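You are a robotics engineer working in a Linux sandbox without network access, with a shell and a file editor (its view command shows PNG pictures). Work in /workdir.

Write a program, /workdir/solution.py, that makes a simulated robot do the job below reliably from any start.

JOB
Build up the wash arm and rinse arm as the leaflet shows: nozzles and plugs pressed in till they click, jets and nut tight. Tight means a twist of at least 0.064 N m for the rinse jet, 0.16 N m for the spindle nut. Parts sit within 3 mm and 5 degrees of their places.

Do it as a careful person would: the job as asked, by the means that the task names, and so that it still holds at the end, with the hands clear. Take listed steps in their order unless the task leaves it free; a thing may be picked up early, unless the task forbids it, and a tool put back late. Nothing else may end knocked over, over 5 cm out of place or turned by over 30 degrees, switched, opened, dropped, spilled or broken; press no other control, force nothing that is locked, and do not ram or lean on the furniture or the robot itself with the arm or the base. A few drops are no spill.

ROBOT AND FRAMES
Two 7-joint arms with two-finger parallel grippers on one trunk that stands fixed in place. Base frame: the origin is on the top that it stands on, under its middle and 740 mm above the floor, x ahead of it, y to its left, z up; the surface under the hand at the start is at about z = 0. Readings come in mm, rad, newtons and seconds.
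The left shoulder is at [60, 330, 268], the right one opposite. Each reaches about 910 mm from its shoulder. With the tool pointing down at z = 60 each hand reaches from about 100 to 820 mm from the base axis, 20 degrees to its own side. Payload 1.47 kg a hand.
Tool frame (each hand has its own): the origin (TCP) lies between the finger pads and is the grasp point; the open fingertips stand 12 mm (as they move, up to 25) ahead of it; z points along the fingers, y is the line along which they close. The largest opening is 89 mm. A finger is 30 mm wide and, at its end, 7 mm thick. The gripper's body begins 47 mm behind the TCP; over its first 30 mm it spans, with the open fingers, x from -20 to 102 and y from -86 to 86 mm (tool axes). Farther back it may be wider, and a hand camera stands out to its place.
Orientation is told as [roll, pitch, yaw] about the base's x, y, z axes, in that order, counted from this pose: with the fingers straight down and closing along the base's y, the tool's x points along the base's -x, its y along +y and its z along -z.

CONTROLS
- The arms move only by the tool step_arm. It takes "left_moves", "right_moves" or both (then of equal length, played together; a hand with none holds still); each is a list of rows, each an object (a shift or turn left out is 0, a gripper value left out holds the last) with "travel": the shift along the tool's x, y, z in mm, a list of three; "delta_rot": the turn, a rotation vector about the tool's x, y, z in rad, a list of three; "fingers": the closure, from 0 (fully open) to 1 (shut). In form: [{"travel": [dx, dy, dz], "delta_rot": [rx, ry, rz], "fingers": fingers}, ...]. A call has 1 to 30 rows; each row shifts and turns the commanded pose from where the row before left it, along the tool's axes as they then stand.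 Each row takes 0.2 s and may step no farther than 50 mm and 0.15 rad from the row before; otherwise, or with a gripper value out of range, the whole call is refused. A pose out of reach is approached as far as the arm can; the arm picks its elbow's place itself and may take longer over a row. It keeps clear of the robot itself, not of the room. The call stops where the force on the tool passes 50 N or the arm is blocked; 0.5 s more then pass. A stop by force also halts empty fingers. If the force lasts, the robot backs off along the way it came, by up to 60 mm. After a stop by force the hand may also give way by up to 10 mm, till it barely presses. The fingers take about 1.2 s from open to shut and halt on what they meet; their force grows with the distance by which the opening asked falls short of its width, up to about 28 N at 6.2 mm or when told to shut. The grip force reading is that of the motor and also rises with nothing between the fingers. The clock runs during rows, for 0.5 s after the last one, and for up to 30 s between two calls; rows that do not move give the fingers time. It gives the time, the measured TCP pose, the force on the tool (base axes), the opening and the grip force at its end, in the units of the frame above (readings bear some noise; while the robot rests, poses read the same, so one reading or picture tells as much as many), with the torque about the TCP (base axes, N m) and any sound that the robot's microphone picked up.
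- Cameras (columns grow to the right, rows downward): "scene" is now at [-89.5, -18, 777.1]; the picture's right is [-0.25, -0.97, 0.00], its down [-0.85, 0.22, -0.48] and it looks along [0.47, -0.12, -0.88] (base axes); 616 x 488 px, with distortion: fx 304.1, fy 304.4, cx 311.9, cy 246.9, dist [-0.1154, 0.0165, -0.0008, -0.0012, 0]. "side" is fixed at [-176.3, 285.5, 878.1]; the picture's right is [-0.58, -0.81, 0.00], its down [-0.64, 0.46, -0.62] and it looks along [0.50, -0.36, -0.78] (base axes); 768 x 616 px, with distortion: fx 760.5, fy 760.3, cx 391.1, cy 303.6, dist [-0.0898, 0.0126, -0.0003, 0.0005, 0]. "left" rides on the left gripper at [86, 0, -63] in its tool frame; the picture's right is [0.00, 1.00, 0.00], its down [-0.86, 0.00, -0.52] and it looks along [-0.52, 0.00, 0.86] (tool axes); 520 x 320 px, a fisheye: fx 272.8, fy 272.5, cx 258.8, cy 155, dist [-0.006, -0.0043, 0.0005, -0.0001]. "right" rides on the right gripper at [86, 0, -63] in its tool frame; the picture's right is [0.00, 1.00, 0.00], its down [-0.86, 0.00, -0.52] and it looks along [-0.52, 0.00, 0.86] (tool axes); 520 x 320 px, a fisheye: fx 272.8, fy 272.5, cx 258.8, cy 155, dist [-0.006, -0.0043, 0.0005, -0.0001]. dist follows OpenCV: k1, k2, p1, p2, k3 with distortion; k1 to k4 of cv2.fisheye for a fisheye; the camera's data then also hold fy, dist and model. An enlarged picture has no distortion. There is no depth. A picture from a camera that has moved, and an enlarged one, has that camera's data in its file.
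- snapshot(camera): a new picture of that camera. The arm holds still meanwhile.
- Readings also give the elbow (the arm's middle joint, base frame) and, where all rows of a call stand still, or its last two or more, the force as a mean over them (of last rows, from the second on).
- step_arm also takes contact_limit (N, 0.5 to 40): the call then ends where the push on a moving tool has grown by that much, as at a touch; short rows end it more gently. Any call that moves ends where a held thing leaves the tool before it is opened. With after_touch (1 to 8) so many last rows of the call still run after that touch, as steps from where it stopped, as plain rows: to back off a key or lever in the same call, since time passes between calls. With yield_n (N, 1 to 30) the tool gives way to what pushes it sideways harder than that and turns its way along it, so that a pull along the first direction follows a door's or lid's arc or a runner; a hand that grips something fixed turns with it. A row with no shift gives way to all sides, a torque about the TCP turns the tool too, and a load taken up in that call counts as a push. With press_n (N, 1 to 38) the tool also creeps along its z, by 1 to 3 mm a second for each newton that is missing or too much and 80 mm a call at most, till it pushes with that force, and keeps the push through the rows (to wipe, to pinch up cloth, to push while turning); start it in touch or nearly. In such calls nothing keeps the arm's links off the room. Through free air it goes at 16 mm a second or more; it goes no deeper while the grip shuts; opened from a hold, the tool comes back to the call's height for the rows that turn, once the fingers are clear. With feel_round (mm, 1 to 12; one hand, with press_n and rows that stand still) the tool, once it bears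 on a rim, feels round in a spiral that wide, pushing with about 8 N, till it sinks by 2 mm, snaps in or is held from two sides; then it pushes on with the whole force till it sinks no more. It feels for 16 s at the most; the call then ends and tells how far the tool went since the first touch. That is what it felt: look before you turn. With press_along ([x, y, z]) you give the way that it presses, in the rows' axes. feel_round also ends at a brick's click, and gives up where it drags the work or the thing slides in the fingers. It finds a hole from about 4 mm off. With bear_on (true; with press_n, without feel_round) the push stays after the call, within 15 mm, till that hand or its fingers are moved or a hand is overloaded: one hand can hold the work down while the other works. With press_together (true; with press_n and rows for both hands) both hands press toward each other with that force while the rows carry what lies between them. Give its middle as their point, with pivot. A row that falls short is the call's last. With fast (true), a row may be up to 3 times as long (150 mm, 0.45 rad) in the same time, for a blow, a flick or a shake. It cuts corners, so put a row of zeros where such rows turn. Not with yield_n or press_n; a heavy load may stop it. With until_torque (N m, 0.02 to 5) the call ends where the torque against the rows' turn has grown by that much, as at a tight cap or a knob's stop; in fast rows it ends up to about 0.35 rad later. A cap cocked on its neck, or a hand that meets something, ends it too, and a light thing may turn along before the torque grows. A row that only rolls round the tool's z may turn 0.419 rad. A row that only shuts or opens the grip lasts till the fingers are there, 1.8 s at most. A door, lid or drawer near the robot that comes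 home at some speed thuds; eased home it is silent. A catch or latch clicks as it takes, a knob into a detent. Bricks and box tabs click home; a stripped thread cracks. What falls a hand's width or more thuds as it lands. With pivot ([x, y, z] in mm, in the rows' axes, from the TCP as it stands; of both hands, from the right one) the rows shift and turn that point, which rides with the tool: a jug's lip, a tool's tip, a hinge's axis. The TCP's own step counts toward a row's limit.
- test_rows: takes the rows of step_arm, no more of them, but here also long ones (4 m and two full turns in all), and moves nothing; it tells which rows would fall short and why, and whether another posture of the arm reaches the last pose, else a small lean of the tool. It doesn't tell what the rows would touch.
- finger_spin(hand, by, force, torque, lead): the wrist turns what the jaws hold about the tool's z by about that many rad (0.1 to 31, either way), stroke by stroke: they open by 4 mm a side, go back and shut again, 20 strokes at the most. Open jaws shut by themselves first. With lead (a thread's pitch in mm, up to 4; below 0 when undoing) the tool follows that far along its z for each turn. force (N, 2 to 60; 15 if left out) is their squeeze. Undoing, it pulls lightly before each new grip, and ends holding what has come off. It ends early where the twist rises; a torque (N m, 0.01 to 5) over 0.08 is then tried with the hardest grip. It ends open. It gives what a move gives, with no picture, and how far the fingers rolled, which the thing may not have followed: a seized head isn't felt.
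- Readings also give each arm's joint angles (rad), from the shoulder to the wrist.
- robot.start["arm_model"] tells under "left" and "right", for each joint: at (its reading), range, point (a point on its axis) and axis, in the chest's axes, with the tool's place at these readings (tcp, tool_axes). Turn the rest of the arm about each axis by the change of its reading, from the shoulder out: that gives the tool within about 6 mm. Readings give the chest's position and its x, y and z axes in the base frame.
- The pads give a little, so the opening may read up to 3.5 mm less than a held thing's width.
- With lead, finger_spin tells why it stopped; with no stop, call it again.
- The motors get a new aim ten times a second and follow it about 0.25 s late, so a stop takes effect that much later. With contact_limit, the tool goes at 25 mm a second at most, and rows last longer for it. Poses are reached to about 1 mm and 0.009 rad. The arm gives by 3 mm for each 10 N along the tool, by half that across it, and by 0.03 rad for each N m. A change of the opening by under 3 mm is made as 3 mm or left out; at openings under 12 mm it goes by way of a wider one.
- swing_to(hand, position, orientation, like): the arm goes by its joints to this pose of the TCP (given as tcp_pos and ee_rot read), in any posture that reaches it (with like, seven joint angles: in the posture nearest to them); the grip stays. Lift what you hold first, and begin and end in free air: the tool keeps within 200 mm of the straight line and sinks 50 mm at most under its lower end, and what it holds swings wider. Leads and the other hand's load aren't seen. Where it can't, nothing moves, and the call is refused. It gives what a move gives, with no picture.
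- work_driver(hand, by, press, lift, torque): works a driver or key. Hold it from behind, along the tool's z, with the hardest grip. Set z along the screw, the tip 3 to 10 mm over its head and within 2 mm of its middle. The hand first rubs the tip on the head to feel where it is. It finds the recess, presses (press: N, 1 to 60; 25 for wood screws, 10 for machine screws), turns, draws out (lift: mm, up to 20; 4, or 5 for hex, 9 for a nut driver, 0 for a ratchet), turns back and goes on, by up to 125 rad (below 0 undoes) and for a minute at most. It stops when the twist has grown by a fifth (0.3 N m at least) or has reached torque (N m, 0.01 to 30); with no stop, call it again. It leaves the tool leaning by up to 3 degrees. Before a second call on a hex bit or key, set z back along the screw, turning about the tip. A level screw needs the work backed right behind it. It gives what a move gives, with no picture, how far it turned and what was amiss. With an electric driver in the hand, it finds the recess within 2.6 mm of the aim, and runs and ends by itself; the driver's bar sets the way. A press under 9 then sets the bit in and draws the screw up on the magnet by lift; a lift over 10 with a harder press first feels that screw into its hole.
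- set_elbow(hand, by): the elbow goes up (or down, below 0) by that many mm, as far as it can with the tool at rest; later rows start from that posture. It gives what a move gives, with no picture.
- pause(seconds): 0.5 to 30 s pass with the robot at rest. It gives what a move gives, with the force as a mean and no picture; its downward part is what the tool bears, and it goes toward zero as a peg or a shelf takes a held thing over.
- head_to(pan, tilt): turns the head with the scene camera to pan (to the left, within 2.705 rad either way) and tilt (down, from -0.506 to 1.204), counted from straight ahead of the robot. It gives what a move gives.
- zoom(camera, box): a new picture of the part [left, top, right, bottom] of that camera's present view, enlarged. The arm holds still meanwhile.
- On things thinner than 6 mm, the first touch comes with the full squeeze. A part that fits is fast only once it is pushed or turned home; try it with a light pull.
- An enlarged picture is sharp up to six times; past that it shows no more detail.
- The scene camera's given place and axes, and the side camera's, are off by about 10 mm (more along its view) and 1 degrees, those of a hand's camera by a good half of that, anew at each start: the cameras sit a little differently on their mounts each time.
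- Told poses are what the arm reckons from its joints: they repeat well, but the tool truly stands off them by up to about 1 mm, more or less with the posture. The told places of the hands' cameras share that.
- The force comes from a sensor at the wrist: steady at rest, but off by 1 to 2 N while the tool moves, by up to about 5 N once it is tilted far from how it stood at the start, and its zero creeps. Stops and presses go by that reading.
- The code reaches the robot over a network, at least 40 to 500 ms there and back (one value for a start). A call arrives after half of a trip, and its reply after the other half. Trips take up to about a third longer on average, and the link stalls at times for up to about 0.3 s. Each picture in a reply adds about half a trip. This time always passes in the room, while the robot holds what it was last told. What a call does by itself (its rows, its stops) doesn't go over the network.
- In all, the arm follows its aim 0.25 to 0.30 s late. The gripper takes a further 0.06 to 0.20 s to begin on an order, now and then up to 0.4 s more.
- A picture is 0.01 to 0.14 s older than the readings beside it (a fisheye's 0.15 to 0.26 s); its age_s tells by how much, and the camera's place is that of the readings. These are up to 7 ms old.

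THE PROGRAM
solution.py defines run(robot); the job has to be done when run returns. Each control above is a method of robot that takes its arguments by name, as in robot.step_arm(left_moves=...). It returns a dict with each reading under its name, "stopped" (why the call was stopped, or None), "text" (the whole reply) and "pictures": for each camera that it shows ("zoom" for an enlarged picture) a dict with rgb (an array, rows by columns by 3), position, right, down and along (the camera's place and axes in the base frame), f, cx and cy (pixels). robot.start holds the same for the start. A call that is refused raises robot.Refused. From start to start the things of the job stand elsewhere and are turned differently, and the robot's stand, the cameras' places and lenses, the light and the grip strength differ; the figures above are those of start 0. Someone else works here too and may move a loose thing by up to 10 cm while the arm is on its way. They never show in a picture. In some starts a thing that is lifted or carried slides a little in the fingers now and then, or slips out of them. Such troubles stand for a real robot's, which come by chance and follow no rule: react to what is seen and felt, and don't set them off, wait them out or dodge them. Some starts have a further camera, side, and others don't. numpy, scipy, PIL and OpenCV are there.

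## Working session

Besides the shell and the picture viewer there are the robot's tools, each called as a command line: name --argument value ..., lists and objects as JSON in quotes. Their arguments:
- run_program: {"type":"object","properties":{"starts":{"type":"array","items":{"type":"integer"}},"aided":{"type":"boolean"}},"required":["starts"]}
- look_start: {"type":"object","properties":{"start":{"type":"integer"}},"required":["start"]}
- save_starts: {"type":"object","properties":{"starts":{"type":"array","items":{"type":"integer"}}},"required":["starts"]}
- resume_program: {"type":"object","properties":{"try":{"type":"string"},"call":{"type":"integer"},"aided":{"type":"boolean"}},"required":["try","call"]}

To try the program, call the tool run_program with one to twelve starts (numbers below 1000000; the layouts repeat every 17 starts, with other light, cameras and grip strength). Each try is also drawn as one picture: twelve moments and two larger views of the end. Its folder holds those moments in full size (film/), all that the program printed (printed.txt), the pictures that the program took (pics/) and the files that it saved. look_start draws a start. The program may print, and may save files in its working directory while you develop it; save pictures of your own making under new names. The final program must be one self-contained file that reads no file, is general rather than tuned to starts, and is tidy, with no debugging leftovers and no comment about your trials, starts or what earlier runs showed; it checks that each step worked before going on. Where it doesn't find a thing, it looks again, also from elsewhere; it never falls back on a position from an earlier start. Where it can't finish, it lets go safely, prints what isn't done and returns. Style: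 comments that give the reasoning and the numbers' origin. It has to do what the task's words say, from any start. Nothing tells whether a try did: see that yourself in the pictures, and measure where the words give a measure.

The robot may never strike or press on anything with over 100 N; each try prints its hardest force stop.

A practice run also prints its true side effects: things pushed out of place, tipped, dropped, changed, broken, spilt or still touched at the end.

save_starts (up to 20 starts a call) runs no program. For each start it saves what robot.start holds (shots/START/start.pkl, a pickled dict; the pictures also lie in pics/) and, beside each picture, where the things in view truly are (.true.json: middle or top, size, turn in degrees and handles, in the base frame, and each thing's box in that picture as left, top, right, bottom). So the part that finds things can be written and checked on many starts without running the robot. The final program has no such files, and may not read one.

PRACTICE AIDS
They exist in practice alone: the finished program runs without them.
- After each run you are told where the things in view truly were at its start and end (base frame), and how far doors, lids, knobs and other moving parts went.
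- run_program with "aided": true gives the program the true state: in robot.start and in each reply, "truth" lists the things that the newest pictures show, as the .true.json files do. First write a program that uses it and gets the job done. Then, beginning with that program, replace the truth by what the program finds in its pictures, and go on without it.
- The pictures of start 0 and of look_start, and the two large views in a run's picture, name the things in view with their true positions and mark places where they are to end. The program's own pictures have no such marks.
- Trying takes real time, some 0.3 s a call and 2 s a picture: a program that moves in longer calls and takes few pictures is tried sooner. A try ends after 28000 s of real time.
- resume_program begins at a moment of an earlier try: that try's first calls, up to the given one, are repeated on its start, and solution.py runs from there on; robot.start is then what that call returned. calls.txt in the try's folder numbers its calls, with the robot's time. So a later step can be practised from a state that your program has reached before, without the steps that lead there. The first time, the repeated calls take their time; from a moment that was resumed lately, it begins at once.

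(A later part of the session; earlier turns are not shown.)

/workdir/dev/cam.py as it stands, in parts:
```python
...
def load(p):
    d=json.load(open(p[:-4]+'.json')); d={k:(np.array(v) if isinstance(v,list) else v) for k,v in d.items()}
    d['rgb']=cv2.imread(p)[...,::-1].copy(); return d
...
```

```bash
cd /workdir; cat dev/build.sh dev/trace.py dev/off.py dev/ev.py dev/xq.py; tail -40 solution.py; ls runs
```

```text
#!/bin/bash
# usage: dev/build.sh runfile   (src + tracing + runfile; #DEV prints go to trace.txt)
cd /workdir && cat src/*.py | sed -E '/#DEV/s/\bprint\(/say(/' > solution.py && cat dev/trace.py "$1" >> solution.py && python3 -c "import ast;ast.parse(open('solution.py').read())"


# ---- development tracing (not part of the final program)
import pickle, time, traceback
np.set_printoptions(precision=2, suppress=True, linewidth=170)
LOG = []; OUT = open('trace.txt', 'w'); CALLS = [0]; T0 = time.time()
def say(*a): print(f'[{CALLS[0]}]', *a, file=OUT, flush=True)
_call = Rig.call
def _traced(s, control, **a):
    CALLS[0] += 1; q0 = {h: s.joints(h) for h in HANDS}
    try: r = _call(s, control, **a)
    except s.robot.Refused as e: say('   REFUSED', control, str(e)[:150]); raise
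    if r.get('stopped'): say('   STOP', control, r['stopped'][:110])
    if control == 'swing_to':
        off = np.abs(s.joints(a['hand']) - a['like']).max()
        if off > 0.08 or r.get('stopped'): say('   swing off', a['hand'], q0[a['hand']], '->', np.array(a['like']), 'got', s.joints(a['hand']))
    for l in r['text'].split('\n'):
        if l.startswith('heard'): say('   >>', l)
    return r
Rig.call = _traced
_zoom = Eyes.zoom
def _zoomed(s, name, box):
    p = _zoom(s, name, box)
    LOG.append(dict(call=CALLS[0], name=name, pose=(p.pose.p, p.pose.R), f=p.f, centre=p.centre, white=s.cameras[name].white, hidden=cv2.imencode('.png', p.hidden)[1],
                    tool={h: (s.rig.pose(h).p, s.rig.pose(h).R, s.rig.opening(h)) for h in HANDS}, bench=None if s.bench is None else (s.bench.p, s.bench.R)))
    p.index = len(LOG) - 1
    return p
Eyes.zoom = _zoomed
def save_log(): pickle.dump(LOG, open('log.pkl', 'wb'))
# offline helpers: exec(open('/workdir/dev/off.py').read())
import glob,pickle,sys,time,json
sys.path.insert(0,'/workdir/dev')
from mos import mosaic
exec(''.join(open(f).read() for f in sorted(glob.glob('/workdir/src/*.py'))))
np.set_printoptions(precision=2,suppress=True,linewidth=170)
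class Log:
    def __init__(s,run):
        s.dir=glob.glob(f'/workdir/runs/{run}')[0]; s.L=pickle.load(open(s.dir+'/log.pkl','rb'))
        s.files=sorted(glob.glob(s.dir+'/pics/*_zoom.png'),key=lambda f:int(f.split('/')[-1].split('_')[0]))[-len(s.L):]
        s.bench=Pose(*s.L[-1]['bench'])
    def __getitem__(s,i):
        e=s.L[i]; raw=cv2.imread(s.files[i])[...,::-1]
        p=Picture(cv2.GaussianBlur(raw.astype(np.float32),(0,0),0.9)/e['white'].astype(np.float32),Pose(*e['pose']),e['f'],e['centre'])
        p.hidden=cv2.imdecode(e['hidden'],0); p.meta=e; p.index=i; return p
    def pano(s,k=1):
        i=[j for j,e in enumerate(s.L) if e['name']=='scene'][1+6*k:7+6*k]
        return overhead([s[j] for j in i],s.bench.p+[-280,-630,0],s.bench.p+[260,620,0],1.4)
def bgr(p,gain=1.0): return (p.rgb[...,::-1]*gain).clip(0,255).astype(np.uint8).copy()
def truth(start): return json.load(open(f'/workdir/shots/{start%17}/pics/000_scene.true.json'))['things']
class Stub: pass
def draw(p,parts,gain=1.3,im=None,text=True):
    im=bgr(p,gain) if im is None else im
    for a in parts:
        for f in a.kind.features:
            if f.facing and f.facing*(unit(p.pose.p-a.pose.p)@a.pose.z)<0.2: continue
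            X,n=outline(p,f,a.pose,3)
            for u,v in p.project(X).round().astype(int):
                if 0<=u<im.shape[1] and 0<=v<im.shape[0]: im[v,u]=(255,0,255)
        u,v=p.project(a.pose.p).astype(int)
        if text: cv2.putText(im,f'{a.kind.name.split()[-1][:3]} {a.tilt():.0f} {a.share:.2f}',(u-25,v-int(min(a.kind.radius,25)*p.scale(a.pose.p))-2),0,0.4,(0,255,255),1)
    return im
def scene_of(L):
    e=Stub(); e.bench=L.bench; return Scene(None,e)
# offline evaluation of inspect on data runs: python3 dev/ev.py run [show]
exec(open('/workdir/dev/off.py').read())
import os
def true_centre(p):
    k=p.kind; h=k.points[:,2]; return p.pose([0,0,(h.min()+h.max())/2])
ims=[]
for d in sorted(glob.glob('/workdir/runs/'+sys.argv[1])):
    run=os.path.basename(d); st=int(run.split('start')[1]); L=Log(run); S=scene_of(L); T=truth(st); p=L.pano()
    R=S.read(p,L.bench.p+[-280,-630,0],L.bench.p+[260,620,0]); cv2.imwrite(f'/tmp/pano{st}.png',draw(p,R))
    S.manifold=R[0]; S.loose=R[1:]
    print(run,'head:',{k.name.split()[-1]+k.name[0]:S.missing(k) for k in SMALL_KINDS if S.missing(k)},[round(r.share,2) for r in R[:3]],'min',round(min(r.share for r in R[3:]),2))
    errs=[]
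    for tag,place,i in pickle.load(open(d+'/notes.pkl','rb')):
        if tag!='small': continue
        P=[L[i],L[i+1]]; F=S.read_close(P,place); f=min(F,key=lambda f:norm(level(f.pose.p-place)),default=None); bad=True
        if f is None or norm(level(f.pose.p-place))>20: print('   none at',place)
        else:
            t=min(T,key=lambda t:norm(np.array(t['centre'])-true_centre(f))); e=true_centre(f)-t['centre']
            if norm(e)<20:
                bad=t['name']!=f.kind.name or norm(e)>2.5 or abs(t['tilt']-f.tilt())>5 or f.share<0.75; errs.append(np.r_[e,f.tilt()-t['tilt']])
                if bad: print('   ',f,'true',t['name'],t['centre'],t['tilt'])
            else:
                bad=f.share<0.75 or min(abs(f.tilt()-a) for a in (0,90,180))>4
                if bad: print('   ',f)
        if bad or len(sys.argv)>2: ims+=[cv2.resize(draw(q,F),None,fx=0.6,fy=0.6,interpolation=cv2.INTER_AREA) for q in P]
    print('   median err',np.median(errs,0),'mad',np.median(np.abs(errs),0))
if ims: mosaic(ims[:30],'/tmp/a.png',6)

# ---- experiment helpers
import pickle, time
np.set_printoptions(precision=2,suppress=True,linewidth=160)
class XRig(Rig):
    def __init__(s,robot,bench):
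        super().__init__(robot); s.log=[]; s.bench=Pose([*bench,0]); s.solids+=[o.moved(s.bench) for o in SURROUNDINGS]
        s.intr={c:robot.start['pictures'][c] for c in robot.start.get('pictures',{})}; s.truth=robot.start.get('truth',[])
    def call(s,control,**a):
        t0=s.state['time_s']; q0={h:s.joints(h) for h in HANDS}
        try: r=super().call(control,**a)
        except s.robot.Refused as e: print('   REFUSED',control,e); raise
        if control=='swing_to' and 0: h=a['hand']; print('swing dq %.2f dt %.1f'%(np.abs(s.joints(h)-q0[h]).max(),s.state['time_s']-t0), np.abs(s.joints(h)-a['like']).max())
        if r.get('stopped'): print('   STOP',r['stopped'][:100])
        known=('time_s','left_','right_','chest','head pan','hardest press','stops so far','left joints','right joints','taken','stopped in')
        for l in r['text'].split('\n'):
            if not l.startswith(known) and 'times; it has' not in l: print('   >>',l)
        if r.get('truth') and r.get('pictures'): s.truth=r['truth']
        return r
    def show(s,h,tag=''):
        L=s.state; print(tag,h[0],'t',L['time_s'],'p',L[h+'_tcp_pos'],'r',L[h+'_ee_rot'],'F',L[h+'_contact_force'],'T',L[h+'_torque'],'w',s.opening(h),L[h+'_gripper_force'])
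    def look(s,c,P,rad,tag=''):
        if c not in s.intr: s.intr[c]=s.robot.snapshot(camera=c)['pictures'][c]
        p=s.intr[c]
        if c in HANDS: T=s.pose(c)*Pose(CAMERA_AT,CAMERA_AXES)
        else: T=Pose(p['position'],np.stack([p['right'],p['down'],p['along']],1))
        v=T.local(P)[None]
        K=np.array([[p['f'],0,p['cx']],[0,p['fy'],p['cy']],[0,0,1]])
        if p['model']=='fisheye': uv=cv2.fisheye.projectPoints(v[None],np.zeros(3),np.zeros(3),K,np.array(p['dist']))[0].ravel()
        else: uv=cv2.projectPoints(v,np.zeros(3),np.zeros(3),K,np.array(p['dist']))[0].ravel()
        a=rad/np.linalg.norm(v)*p['f']; H,W=p['rgb'].shape[:2]
        r=s.call('zoom',camera=c,box=[max(0,int(uv[0]-a)),max(0,int(uv[1]-a)),min(W,int(uv[0]+a)),min(H,int(uv[1]+a))])
        s.log.append(dict(tag=tag,cam=c,pic=r['pictures']['zoom'],poses={h:(s.pose(h).p,s.pose(h).R) for h in HANDS},w={h:s.opening(h) for h in HANDS}))
    def move(s,h,goal,step=45.0,twist_step=0.14,**o):
        sp=s.space(h)
        if sp.line(s.joints(h),[goal]) is None:
            p=follow(h,s.joints(h),goal); c=None if p is None else sp.clearance(p,True).min()
            print('   line?',c,s.joints(h))
            if c is None or c<-16: raise NoWay('line')
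        return s.play(h,s.rows(h,goal,step,twist_step),**o)
    def save(s): pickle.dump(s.log,open('log.pkl','wb'))
    def tell(s,*names):
        print('   truth:','; '.join(f"{t['name']} {t['centre']} y{t['yaw']} t{t['tilt']}" for t in s.truth if any(n in t['name'] for n in names)))
    def at(s,name,k=0): return np.array([t for t in s.truth if t['name']==name][k]['centre'],float)
    def goto(s,h,cands,up=90):
        "cheapest of candidate poses; hover `up` above"
        sp=s.space(h); best=min(((sp.entry([T+UP*up,T],s.joints(h)),T) for T in cands),key=lambda x:x[0][1])
        if best[0][0] is None: raise NoWay('none')
        s.swing(h,best[0][0]); return best[1]
PARK={'left':np.array([0.5,-0.5,0.0,1.6,0,1.6,-2.2]),'right':np.array([0.3,-0.6,0.0,1.7,0,1.6,-2.2])}
def grip_pose(low,R,width):
    "tool pose with the lowest pad corner at `low`"
    s=R[2,0]   # how far tool x points up
    x=-np.clip(s/0.5,-1,1)*(FINGER_HALF-1.0)
    return Pose(np.array(low,float)-R@np.array([x,0,tip_depth(width)]),R)
def seen(rig,*names):
    r=rig.call('snapshot',camera='side' if 'side' in rig.intr else 'scene'); rig.tell(*names)
def pick(rig,h,low,width,pitch,yaws,margin=14,up=70):
    rig.fingers(h,min(88,width+margin))
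    T=rig.goto(h,[grip_pose(low,aim(y,pitch),width) for y in yaws],up)
    rig.settle(h,T+UP*up); rig.move(h,T+UP*8); rig.move(h,T,step=2,contact_limit=6); rig.settle(h,T); rig.show(h,'at')
    rig.fingers(h,0); rig.rest(h,2); rig.show(h,'gripped'); return T
def both(rig,dl,dr,n=1,rest=2,**o):
    z=[{'travel':[0,0,0]}]*rest
    return rig.call('step_arm',left_moves=[{'travel':(rig.pose('left').R.T@np.array(dl,float)/n).tolist()}]*n+z,right_moves=[{'travel':(rig.pose('right').R.T@np.array(dr,float)/n).tolist()}]*n+z,**o)
def high(rig,z=60): print([(t['name'][:7],t['centre'],t['tilt'],t['yaw']) for t in rig.truth if t['centre'][2]>z])
    def inspect(self, hand, place):
        """Measures the small parts round a place with a hand's camera, and forgets those that aren't there."""
        found = self.read_close(self.two_views(hand, place, 55), place)
        self.loose = found + [part for part in self.loose if part.kind in ARMS or (
            norm(level(part.pose.p - place)) > 20 and all(norm(level(part.pose.p - new.pose.p)) > 14 for new in found))]
        return found


# ---- development tracing (not part of the final program)
import pickle, time, traceback
np.set_printoptions(precision=2, suppress=True, linewidth=170)
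LOG = []; OUT = open('trace.txt', 'w'); CALLS = [0]; T0 = time.time()
def say(*a): print(f'[{CALLS[0]}]', *a, file=OUT, flush=True)
_call = Rig.call
def _traced(s, control, **a):
    CALLS[0] += 1; q0 = {h: s.joints(h) for h in HANDS}
    try: r = _call(s, control, **a)
    except s.robot.Refused as e: say('   REFUSED', control, str(e)[:150]); raise
    if r.get('stopped'): say('   STOP', control, r['stopped'][:110])
    if control == 'swing_to':
        off = np.abs(s.joints(a['hand']) - a['like']).max()
        if off > 0.08 or r.get('stopped'): say('   swing off', a['hand'], q0[a['hand']], '->', np.array(a['like']), 'got', s.joints(a['hand']))
    for l in r['text'].split('\n'):
        if l.startswith('heard'): say('   >>', l)
    return r
Rig.call = _traced
_zoom = Eyes.zoom
def _zoomed(s, name, box):
    p = _zoom(s, name, box)
    LOG.append(dict(call=CALLS[0], name=name, pose=(p.pose.p, p.pose.R), f=p.f, centre=p.centre, white=s.cameras[name].white, hidden=cv2.imencode('.png', p.hidden)[1],
                    tool={h: (s.rig.pose(h).p, s.rig.pose(h).R, s.rig.opening(h)) for h in HANDS}, bench=None if s.bench is None else (s.bench.p, s.bench.R)))
    p.index = len(LOG) - 1
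    return p
Eyes.zoom = _zoomed
def save_log(): pickle.dump(LOG, open('log.pkl', 'wb'))
def run(robot):
    rig=Rig(robot); q=rig.joints('left'); print(q, rig.pose('left').p, rig.force('left'), robot.start['text'][:200])
    c,r=arm_balls('left',q,hand_balls(88)); print((c[:,1]+r).round())
    rig.room=MAST+[s.moved(Pose([370,0,0])) for s in SURROUNDINGS]; print(rig.space('left').clearance(q))
    robot.head_to(pan=1.3,tilt=0.6); robot.snapshot(camera='scene')
002_start0
003_start0
003_start5
004_start0
004_start1
004_start2
004_start3
004_start4
004_start5
004_start6
004_start7
004_start8
005_start0
006_start0
007_start0
008_start5
009_start5
010_start5
011_start5
012_start5
013_start5
014_start5
015_start5
016_start5
017_start5
018_start5
019_start5
020_start5
021_start5
022_start5
023_start0
023_start1
024_start0
024_start14
024_start3
024_start6
024_start9
025_start9
```

View /workdir/start0/pics/000_side.png

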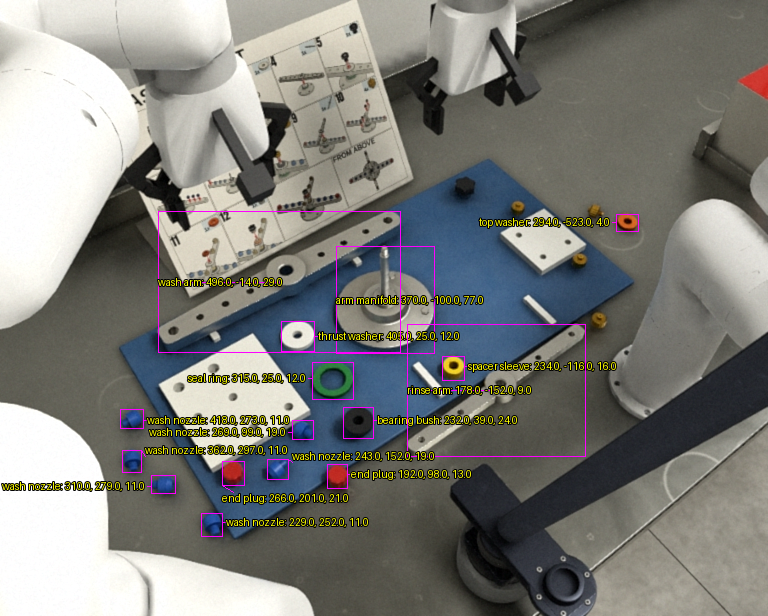

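```bash
cd /workdir; cat > /tmp/tr.py <<'E'
import json
for s in range(17):
    T=json.load(open(f'/workdir/shots/{s}/pics/000_scene.true.json'))['things']
    m=[t for t in T if 'manifold' in t['name']][0]['centre']
    print(s,'man',m[:2],' | '.join(f"{t['name'].split()[-1][:4] if t['name'].split()[0] in ('wash','end','bearing') and 'arm' not in t['name'] else t['name'][:4]} {t['centre'][0]-m[0]:.0f},{t['centre'][1]-m[1]:.0f},{t['centre'][2]:.0f}" + (f" t{t['tilt']:.0f}" if t['tilt']>2 else '') + (f" y{t['yaw']:.0f}" if 'arm' in t['name'] else '') for t in T if 'manifold' not in t['name'] and 'leaflet' not in t['name']))
E
python3 /tmp/tr.py
```

```text
0 man [370.0, -100.0] seal -55,125,12 | thru 35,125,12 | wash 126,86,29 y-90 | bush -138,139,24 | spac -136,-16,16 | rins -192,-52,9 y92 | top  -76,-423,4 | nozz -141,352,11 t90 | nozz -127,252,19 t90 | nozz -101,199,19 t90 | nozz -60,379,11 t90 | nozz -8,397,11 t90 | nozz 48,373,11 t90 | plug -178,198,13 | plug -104,301,21
1 man [320.0, 50.0] seal 35,139,12 | thru -143,139,12 | wash 125,100,29 y-90 | bush -113,-107,24 | spac 20,-125,16 | rins -188,-37,14 t10 y83 | top  49,-257,12 | nozz -125,193,19 t90 | nozz -154,325,19 t90 | nozz -100,289,19 t90 | nozz 48,370,11 t90 | nozz -5,248,23 | nozz -153,252,19 t90 | plug -14,355,13 | plug -98,376,13
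2 man [320.0, -50.0] seal -42,121,12 | thru 35,125,12 | wash 125,100,29 y-90 | bush -55,-125,24 | spac -113,132,16 | rins -130,-80,25 y-90 | top  76,-264,12 | nozz -165,171,19 t90 | nozz -48,338,19 t90 | nozz -129,223,19 t90 | nozz -202,225,10 t90 | nozz -10,351,11 t90 | nozz -110,372,11 t90 | plug 52,368,13 | plug -106,320,21
3 man [370.0, 0.0] seal -55,125,12 | thru 35,125,12 | wash 135,92,29 y88 | bush -231,-90,16 t180 | spac 19,-100,16 | rins -187,115,15 t6 y-112 | top  9,-391,4 | nozz -60,300,23 | nozz 52,355,11 t90 | nozz -5,197,23 | nozz -23,336,19 t90 | nozz -90,396,11 t90 | nozz -76,349,12 t99 | plug -11,387,13 | plug 50,248,23
4 man [304.0, -63.0] seal -39,138,12 | thru 51,138,12 | wash 141,113,29 y-90 | bush -109,142,24 | spac 36,-112,16 | rins -114,-67,25 y-90 | top  -49,-143,12 | nozz -44,313,23 | nozz 25,373,11 t90 | nozz -57,385,11 t90 | nozz -111,380,11 t90 | nozz -101,203,19 t90 | nozz -24,383,10 t90 | plug 79,402,13 | plug -116,290,21
5 man [370.0, 50.0] seal -37,134,12 | thru 35,125,12 | wash 125,100,29 y-90 | bush 8,-128,24 | spac -115,-115,16 | rins -144,107,22 y103 | top  -168,-217,12 | nozz -51,373,11 t90 | nozz -60,248,23 | nozz 2,393,11 t90 | nozz -114,334,18 t90 | nozz -59,333,18 t90 | nozz -5,196,23 | plug 57,360,13 | plug 50,248,23
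6 man [370.0, -50.0] seal -118,128,12 | thru -36,124,12 | wash 125,100,29 y-90 | bush -193,53,16 | spac 14,-106,16 | rins -130,-80,25 y-90 | top  -112,-299,12 | nozz -106,293,18 t90 | nozz -129,190,18 t90 | nozz -96,352,11 t90 | nozz -181,162,11 t99 | nozz -33,340,18 t90 | nozz -168,211,18 t90 | plug -110,234,21 t90 | plug 68,389,13
7 man [320.0, 0.0] seal -124,135,12 | thru 8,113,12 | wash 125,100,29 y-90 | bush -73,-131,24 | spac 20,-125,16 | rins -130,-80,25 y-90 | top  87,-316,12 | nozz -122,325,19 t90 | nozz -151,251,19 t90 | nozz 53,247,23 | nozz -51,152,19 t90 | nozz -95,212,19 t90 | nozz -8,387,11 t90 | plug -31,346,14 t99 | plug 35,360,12 t90
8 man [370.0, 0.0] seal -55,125,12 | thru 35,125,12 | wash 125,100,29 y-90 | bush 72,-145,24 | spac 20,-125,16 | rins -144,6,24 t3 y86 | top  -19,-182,12 | nozz -103,384,11 t90 | nozz -4,392,11 t90 | nozz -46,336,18 t90 | nozz -96,232,19 t90 | nozz 49,365,11 t90 | nozz -149,196,19 t90 | plug -119,288,21 | plug 50,248,23
9 man [370.0, 0.0] seal -55,125,12 | thru 35,125,12 | wash 125,100,29 y-90 | bush -33,-129,24 | spac 67,-122,16 | rins -184,-75,18 t4 y-120 | top  -54,-345,10 t24 | nozz -98,307,19 t90 | nozz 63,355,11 t90 | nozz -112,260,18 t90 | nozz -121,216,19 t90 | nozz -137,299,19 t90 | nozz -63,354,10 t90 | plug 14,379,13 | plug -226,195,13 t180
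10 man [320.0, 50.0] seal -55,125,12 | thru 17,114,12 | wash 125,100,29 y-90 | bush -55,-125,24 | spac 4,-119,16 | rins -153,-35,25 y-84 | top  -34,-396,4 | nozz -145,154,19 t90 | nozz -149,240,19 t90 | nozz -103,273,19 t90 | nozz 1,364,11 t90 | nozz -120,311,19 t90 | nozz -5,196,23 | plug -54,394,13 | plug 48,368,13
11 man [370.0, 0.0] seal -59,145,12 | thru 35,125,12 | wash 125,100,29 y-90 | bush -55,-125,24 | spac -1,-111,16 | rins -189,-24,15 t5 y-66 | top  -198,-235,4 | nozz -141,235,18 t90 | nozz -118,152,18 t90 | nozz -143,320,19 t90 | nozz -11,363,11 t90 | nozz -100,391,11 t90 | nozz -40,366,10 t58 | plug 43,359,12 t90 | plug -56,387,13
12 man [370.0, 50.0] seal -100,136,12 | thru 35,125,12 | wash 125,100,29 y-90 | bush 32,-119,24 | spac -191,-44,8 | rins -130,-80,25 y-90 | top  -30,-414,4 | nozz -85,327,18 t90 | nozz -186,192,10 t90 | nozz -60,196,23 | nozz -109,273,18 t90 | nozz -126,206,19 t90 | nozz 57,335,18 t90 | plug 62,395,13 | plug -130,339,21
13 man [370.0, -50.0] seal -74,125,12 | thru 35,125,12 | wash 125,100,29 y-90 | bush -55,-125,24 | spac -189,31,8 | rins -130,-80,25 y-90 | top  20,-185,12 | nozz 50,397,11 t90 | nozz -112,332,19 t90 | nozz -55,390,11 t90 | nozz -5,249,23 | nozz 8,399,11 t90 | nozz -48,355,13 t132 | plug -152,280,21 | plug -154,173,21
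14 man [370.0, 0.0] seal -55,125,12 | thru -133,113,12 | wash 125,100,29 y-90 | bush -55,-125,24 | spac 20,-125,16 | rins -177,47,20 t5 y-116 | top  -106,-201,12 | nozz -79,408,10 t90 | nozz -156,257,19 t90 | nozz -125,259,19 t90 | nozz -113,384,10 t90 | nozz 24,397,11 t90 | nozz 23,158,19 t90 | plug 30,339,21 | plug -63,387,13 t180
15 man [370.0, 0.0] seal -55,125,12 | thru 35,125,12 | wash 125,100,29 y-90 | bush -55,-125,24 | spac 20,-125,16 | rins -130,-80,25 y-90 | top  84,-345,10 t24 | nozz -111,330,19 t90 | nozz -146,310,19 t90 | nozz -160,263,19 t90 | nozz -27,369,11 t90 | nozz -5,248,23 | nozz 5,379,10 t90 | plug -129,215,21 | plug -70,355,13
16 man [320.0, -50.0] seal -18,127,12 | thru -153,132,12 | wash 125,100,29 y-90 | bush -55,-125,24 | spac 20,-125,16 | rins -137,38,25 y80 | top  -125,-223,12 | nozz -38,382,11 t90 | nozz -149,227,19 t90 | nozz 15,389,10 t90 | nozz 33,367,10 t90 | nozz 50,250,23 | nozz -100,288,19 t90 | plug -97,391,13 | plug -93,236,21
```

```bash
cd /workdir; python3 -c "
import json
T=json.load(open('shots/0/pics/000_scene.true.json'))['things']
print([t for t in T if 'nozzle' in t['name']][0])"; cut -c1-210 runs/016_start5/printed.txt | head -70
```

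```text
{'name': 'wash nozzle', 'centre': [229.0, 252.0, 11.0], 'size': [21.0, 21.0, 26.0], 'yaw': 171.0, 'tilt': 90, 'foot_top_z': [0.0, 21.0], 'box': [177, 305, 185, 316]}
 l t 217.9 p [369.7, 190.4, 114.9] r [0.004, -0.005, 0.0] F [0.2, -0.4, 0.3] T [0.06, 0.04, 0.01] w 20.9 27.9
0 [-0.1  0.1 75.9] [0.9 0.  0.8] 0.09999999999999432 [ 0.   0.  -0.4]
1 [-0.1  0.1 75.4] [0.7 0.  1.6] 0.29999999999999716 [-0.2  0.1  0.2]
2 [-0.2  0.  75.2] [0.3 0.1 2.3] 0.3999999999999915 [-0.2  0.2  0.5]
3 [ 0.  -0.1 74.7] [-0.3  0.3  4.1] 0.29999999999999716 [-0.6 -0.3  1.9]
4 [ 0.  -0.2 74.3] [0.3 0.8 4.9] 0.3999999999999915 [-0.3 -0.2  2.2]
5 [ 0.2 -0.3 73.8] [0.1 1.1 5.7] 1.0 [-0.4 -0.4  2.7]
6 [ 0.6 -0.3 73.4] [-0.4 -0.5  6.5] 0.0 [-0.5 -1.1  5.5]
7 [ 0.6 -0.5 73.2] [-0.9  0.1  7.9] 0.29999999999999716 [-0.5 -1.1  6. ]
8 [ 0.6 -0.4 72.5] [-1.1  0.2  8.8] 0.29999999999999716 [-0.7 -0.9  6.1]
9 [ 0.6 -0.4 72.2] [-1.9  0.7 10.6] 0.5 [-2.  -1.5  7.7]
10 [ 0.4 -0.4 72. ] [-1.2  1.3 12.4] 0.09999999999999432 [-1.4 -2.   8.9]
11 [ 0.6 -0.1 71.3] [-1.6  1.7 13.9] 0.3999999999999915 [-1.6 -2.2  9.7]
12 [ 0.8 -0.1 71.1] [-1.5  1.9 14.3] 0.5 [-1.5 -2.   9.7]
13 [ 0.7 -0.1 70.5] [-2.4  2.4 16.2] 0.5999999999999943 [-2.4 -2.7 11.6]
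14 [ 0.5  0.1 70.4] [-1.3  0.6 15.5] 1.0 [-1.8 -2.6 11.3]
15 [ 0.7  0.2 70.4] [-2.   1.2 17.6] 0.8999999999999915 [-1.8 -3.2 13.1]
16 [ 0.8  0.3 70.1] [-2.9  1.4 19.8] 0.6999999999999886 [-2.6 -4.  15.3]
17 [ 0.7  0.3 70. ] [-2.6  2.2 22. ] 0.0 [-2.8 -4.6 17.3]
   >> heard: snap
18 [ 0.6  0.2 67.1] [-1.   1.5 17.5] -0.30000000000001137 [-2.  -4.4 15.3]
[('arm man', [370.0, 50.0, 77.0], 0, -90.0), ('wash ar', [372.0, 50.0, 69.0], 0, -90.0), ('bearing', [371.0, 50.0, 76.0], 0, 25.0), ('wash no', [371.0, 190.0, 80.0], 2, 87.0)]
 l t 250.1 p [368.3, 190.8, 104.8] r [-0.002, -0.012, 0.0] F [3.6, -3.1, 0.0] T [-0.1, -0.05, 0.0] w 20.9 28.0
 r t 250.1 p [369.8, -127.9, 81.9] r [-0.002, 0.0, -1.569] F [2.1, 2.6, -0.6] T [0.14, -0.09, 0.08] w 36.1 27.9
[('arm man', [370.0, 50.0, 77.0], 0, -90.0), ('wash ar', [369.0, 50.0, 69.0], 0, -90.0), ('bearing', [370.0, 50.0, 76.0], 0, 23.0), ('wash no', [369.0, 190.0, 80.0], 2, 87.0)]
```

```bash
cd /workdir; cut -c1-250 runs/018_start5/printed.txt | head -40; cut -c1-250 runs/021_start5/printed.txt | tail -22
```

```text
holds l t 360.5 p [234.9, 49.8, 132.3] r [0.002, 0.0, 0.0] F [0.2, -0.3, 0.3] T [0.04, 0.06, -0.01] w 19.4 27.5
at r t 375.1 p [326.4, -322.8, 35.9] r [-0.001, -0.004, 0.007] F [-0.2, -0.1, -0.9] T [0.0, -0.03, 0.01] w 35.0 0.1
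gripped r t 378.2 p [326.3, -322.8, 35.8] r [-0.001, -0.004, 0.007] F [-0.3, -0.1, -0.9] T [0.01, -0.04, 0.01] w 20.9 28.1
[('arm man', [371.0, 50.0, 77.0], 0, -90.0), ('wash ar', [370.0, 51.0, 69.0], 0, -90.0), ('bearing', [370.0, 51.0, 76.0], 0, 24.0), ('spacer ', [370.0, 50.0, 99.0], 0, 124.0), ('rinse a', [370.0, 50.0, 116.0], 1, -180.0), ('wash no', [370.0, 191.0, 7
[('rinse a', [370.0, 50.0, 116.0], 1, -180.0), ('rinse j', [506.0, 50.0, 139.0], 0, -63.0)]
   STOP stopped in row 14 (right hand): the force on the tool changed by as much as was asked; the commanded
touch r t 395.9 p [504.8, 50.3, 155.1] r [0.003, 0.0, 3.136] F [-0.1, 0.5, -0.6] T [0.06, -0.05, 0.01] w 20.9 28.0
[-0.4  0.3 -2.9]
[('rinse a', [370.0, 50.0, 116.0], 1, 180.0)]
   >> fingers rolled: 16.005
   >> strokes: 7
 r t 458.5 p [505.2, 51.0, 151.6] r [0.002, -0.002, 2.843] F [-0.3, 0.2, -0.5] T [-0.04, -0.05, 0.01] w 31.5 0.0
 l t 458.5 p [235.4, 50.3, 133.2] r [0.002, 0.007, 0.0] F [0.7, 0.1, 0.6] T [0.01, 0.1, 0.03] w 19.4 27.7
[ 0.   1.  -6.4] None
[('rinse a', [370.0, 50.0, 116.0], 1, -180.0), ('rinse j', [505.0, 50.0, 129.0], 1, 99.0)]
   STOP the twist at the wrist rose to the torque asked for
   >> fingers rolled: 2.67
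   >> strokes: 4
   >> stopped: the twist at the wrist rose to the torque asked for
 r t 484.0 p [504.8, 49.9, 150.7] r [0.0, -0.007, -2.103] F [-0.5, -0.1, -0.4] T [0.01, -0.07, 0.01] w 31.5 0.1
 l t 484.0 p [235.4, 50.3, 133.2] r [0.002, 0.007, 0.0] F [0.0, -0.3, 0.6] T [0.04, 0.02, 0.01] w 19.4 27.4
[-0.4 -0.1 -7.3] the twist at the wrist rose to the torque asked for
[('rinse a', [370.0, 50.0, 116.0], 1, 180.0), ('rinse j', [505.0, 50.0, 128.0], 1, -54.0)]
time_s: 484.0
left_tcp_pos: [235.4, 50.3, 133.2]
left_ee_rot: [0.002, 0.007, 0.0]
left_contact_force: [0.0, -0.3, 0.6]
left_mean force: [-0.02, -0.3, 0.73]
left_torque: [0.04, 0.02, 0.01]
left_gripper_width: 19.4
left_gripper_force: 27.4
left_joint angles: [0.368, -0.405, 0.648, 2.656, 0.328, 0.848, -2.389]
left_elbow: [-22.9, 328.1, 553.9]
right_tcp_pos: [504.8, 49.9, 150.7]
right_ee_rot: [0.0, -0.007, -2.103]
right_contact_force: [-0.5, -0.1, -0.4]
right_mean force: [-0.51, 0.0, -0.41]
right_torque: [0.01, -0.07, 0.01]
right_gripper_width: 31.5
right_gripper_force: 0.1
   STOP stopped in row 28 (right hand): the force on the tool changed by as much as was asked; the commanded
[ 0.1  0.1 -1.2]
[('rinse a', [370.0, 50.0, 116.0], 2, 179.0), ('top was', [370.0, 50.0, 129.0], 2, 147.0), ('rinse j', [506.0, 49.0, 122.0], 2, -71.0)]
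[]
Traceback (most recent call last):
  File "solution.py", line 640, in run
    low=rig.at('spindle nut')*[1,1,0]+[0,0,19]
        ~~~~~~^^^^^^^^^^^^^^^
  File "solution.py", line 604, in at
    def at(s,name,k=0): return np.array([t for t in s.truth if t['name']==name][k]['centre'],float)
                                        ~~~~~~~~~~~~~~~~~~~~~~~~~~~~~~~~~~~~~~~^^^
IndexError: list index out of range
```

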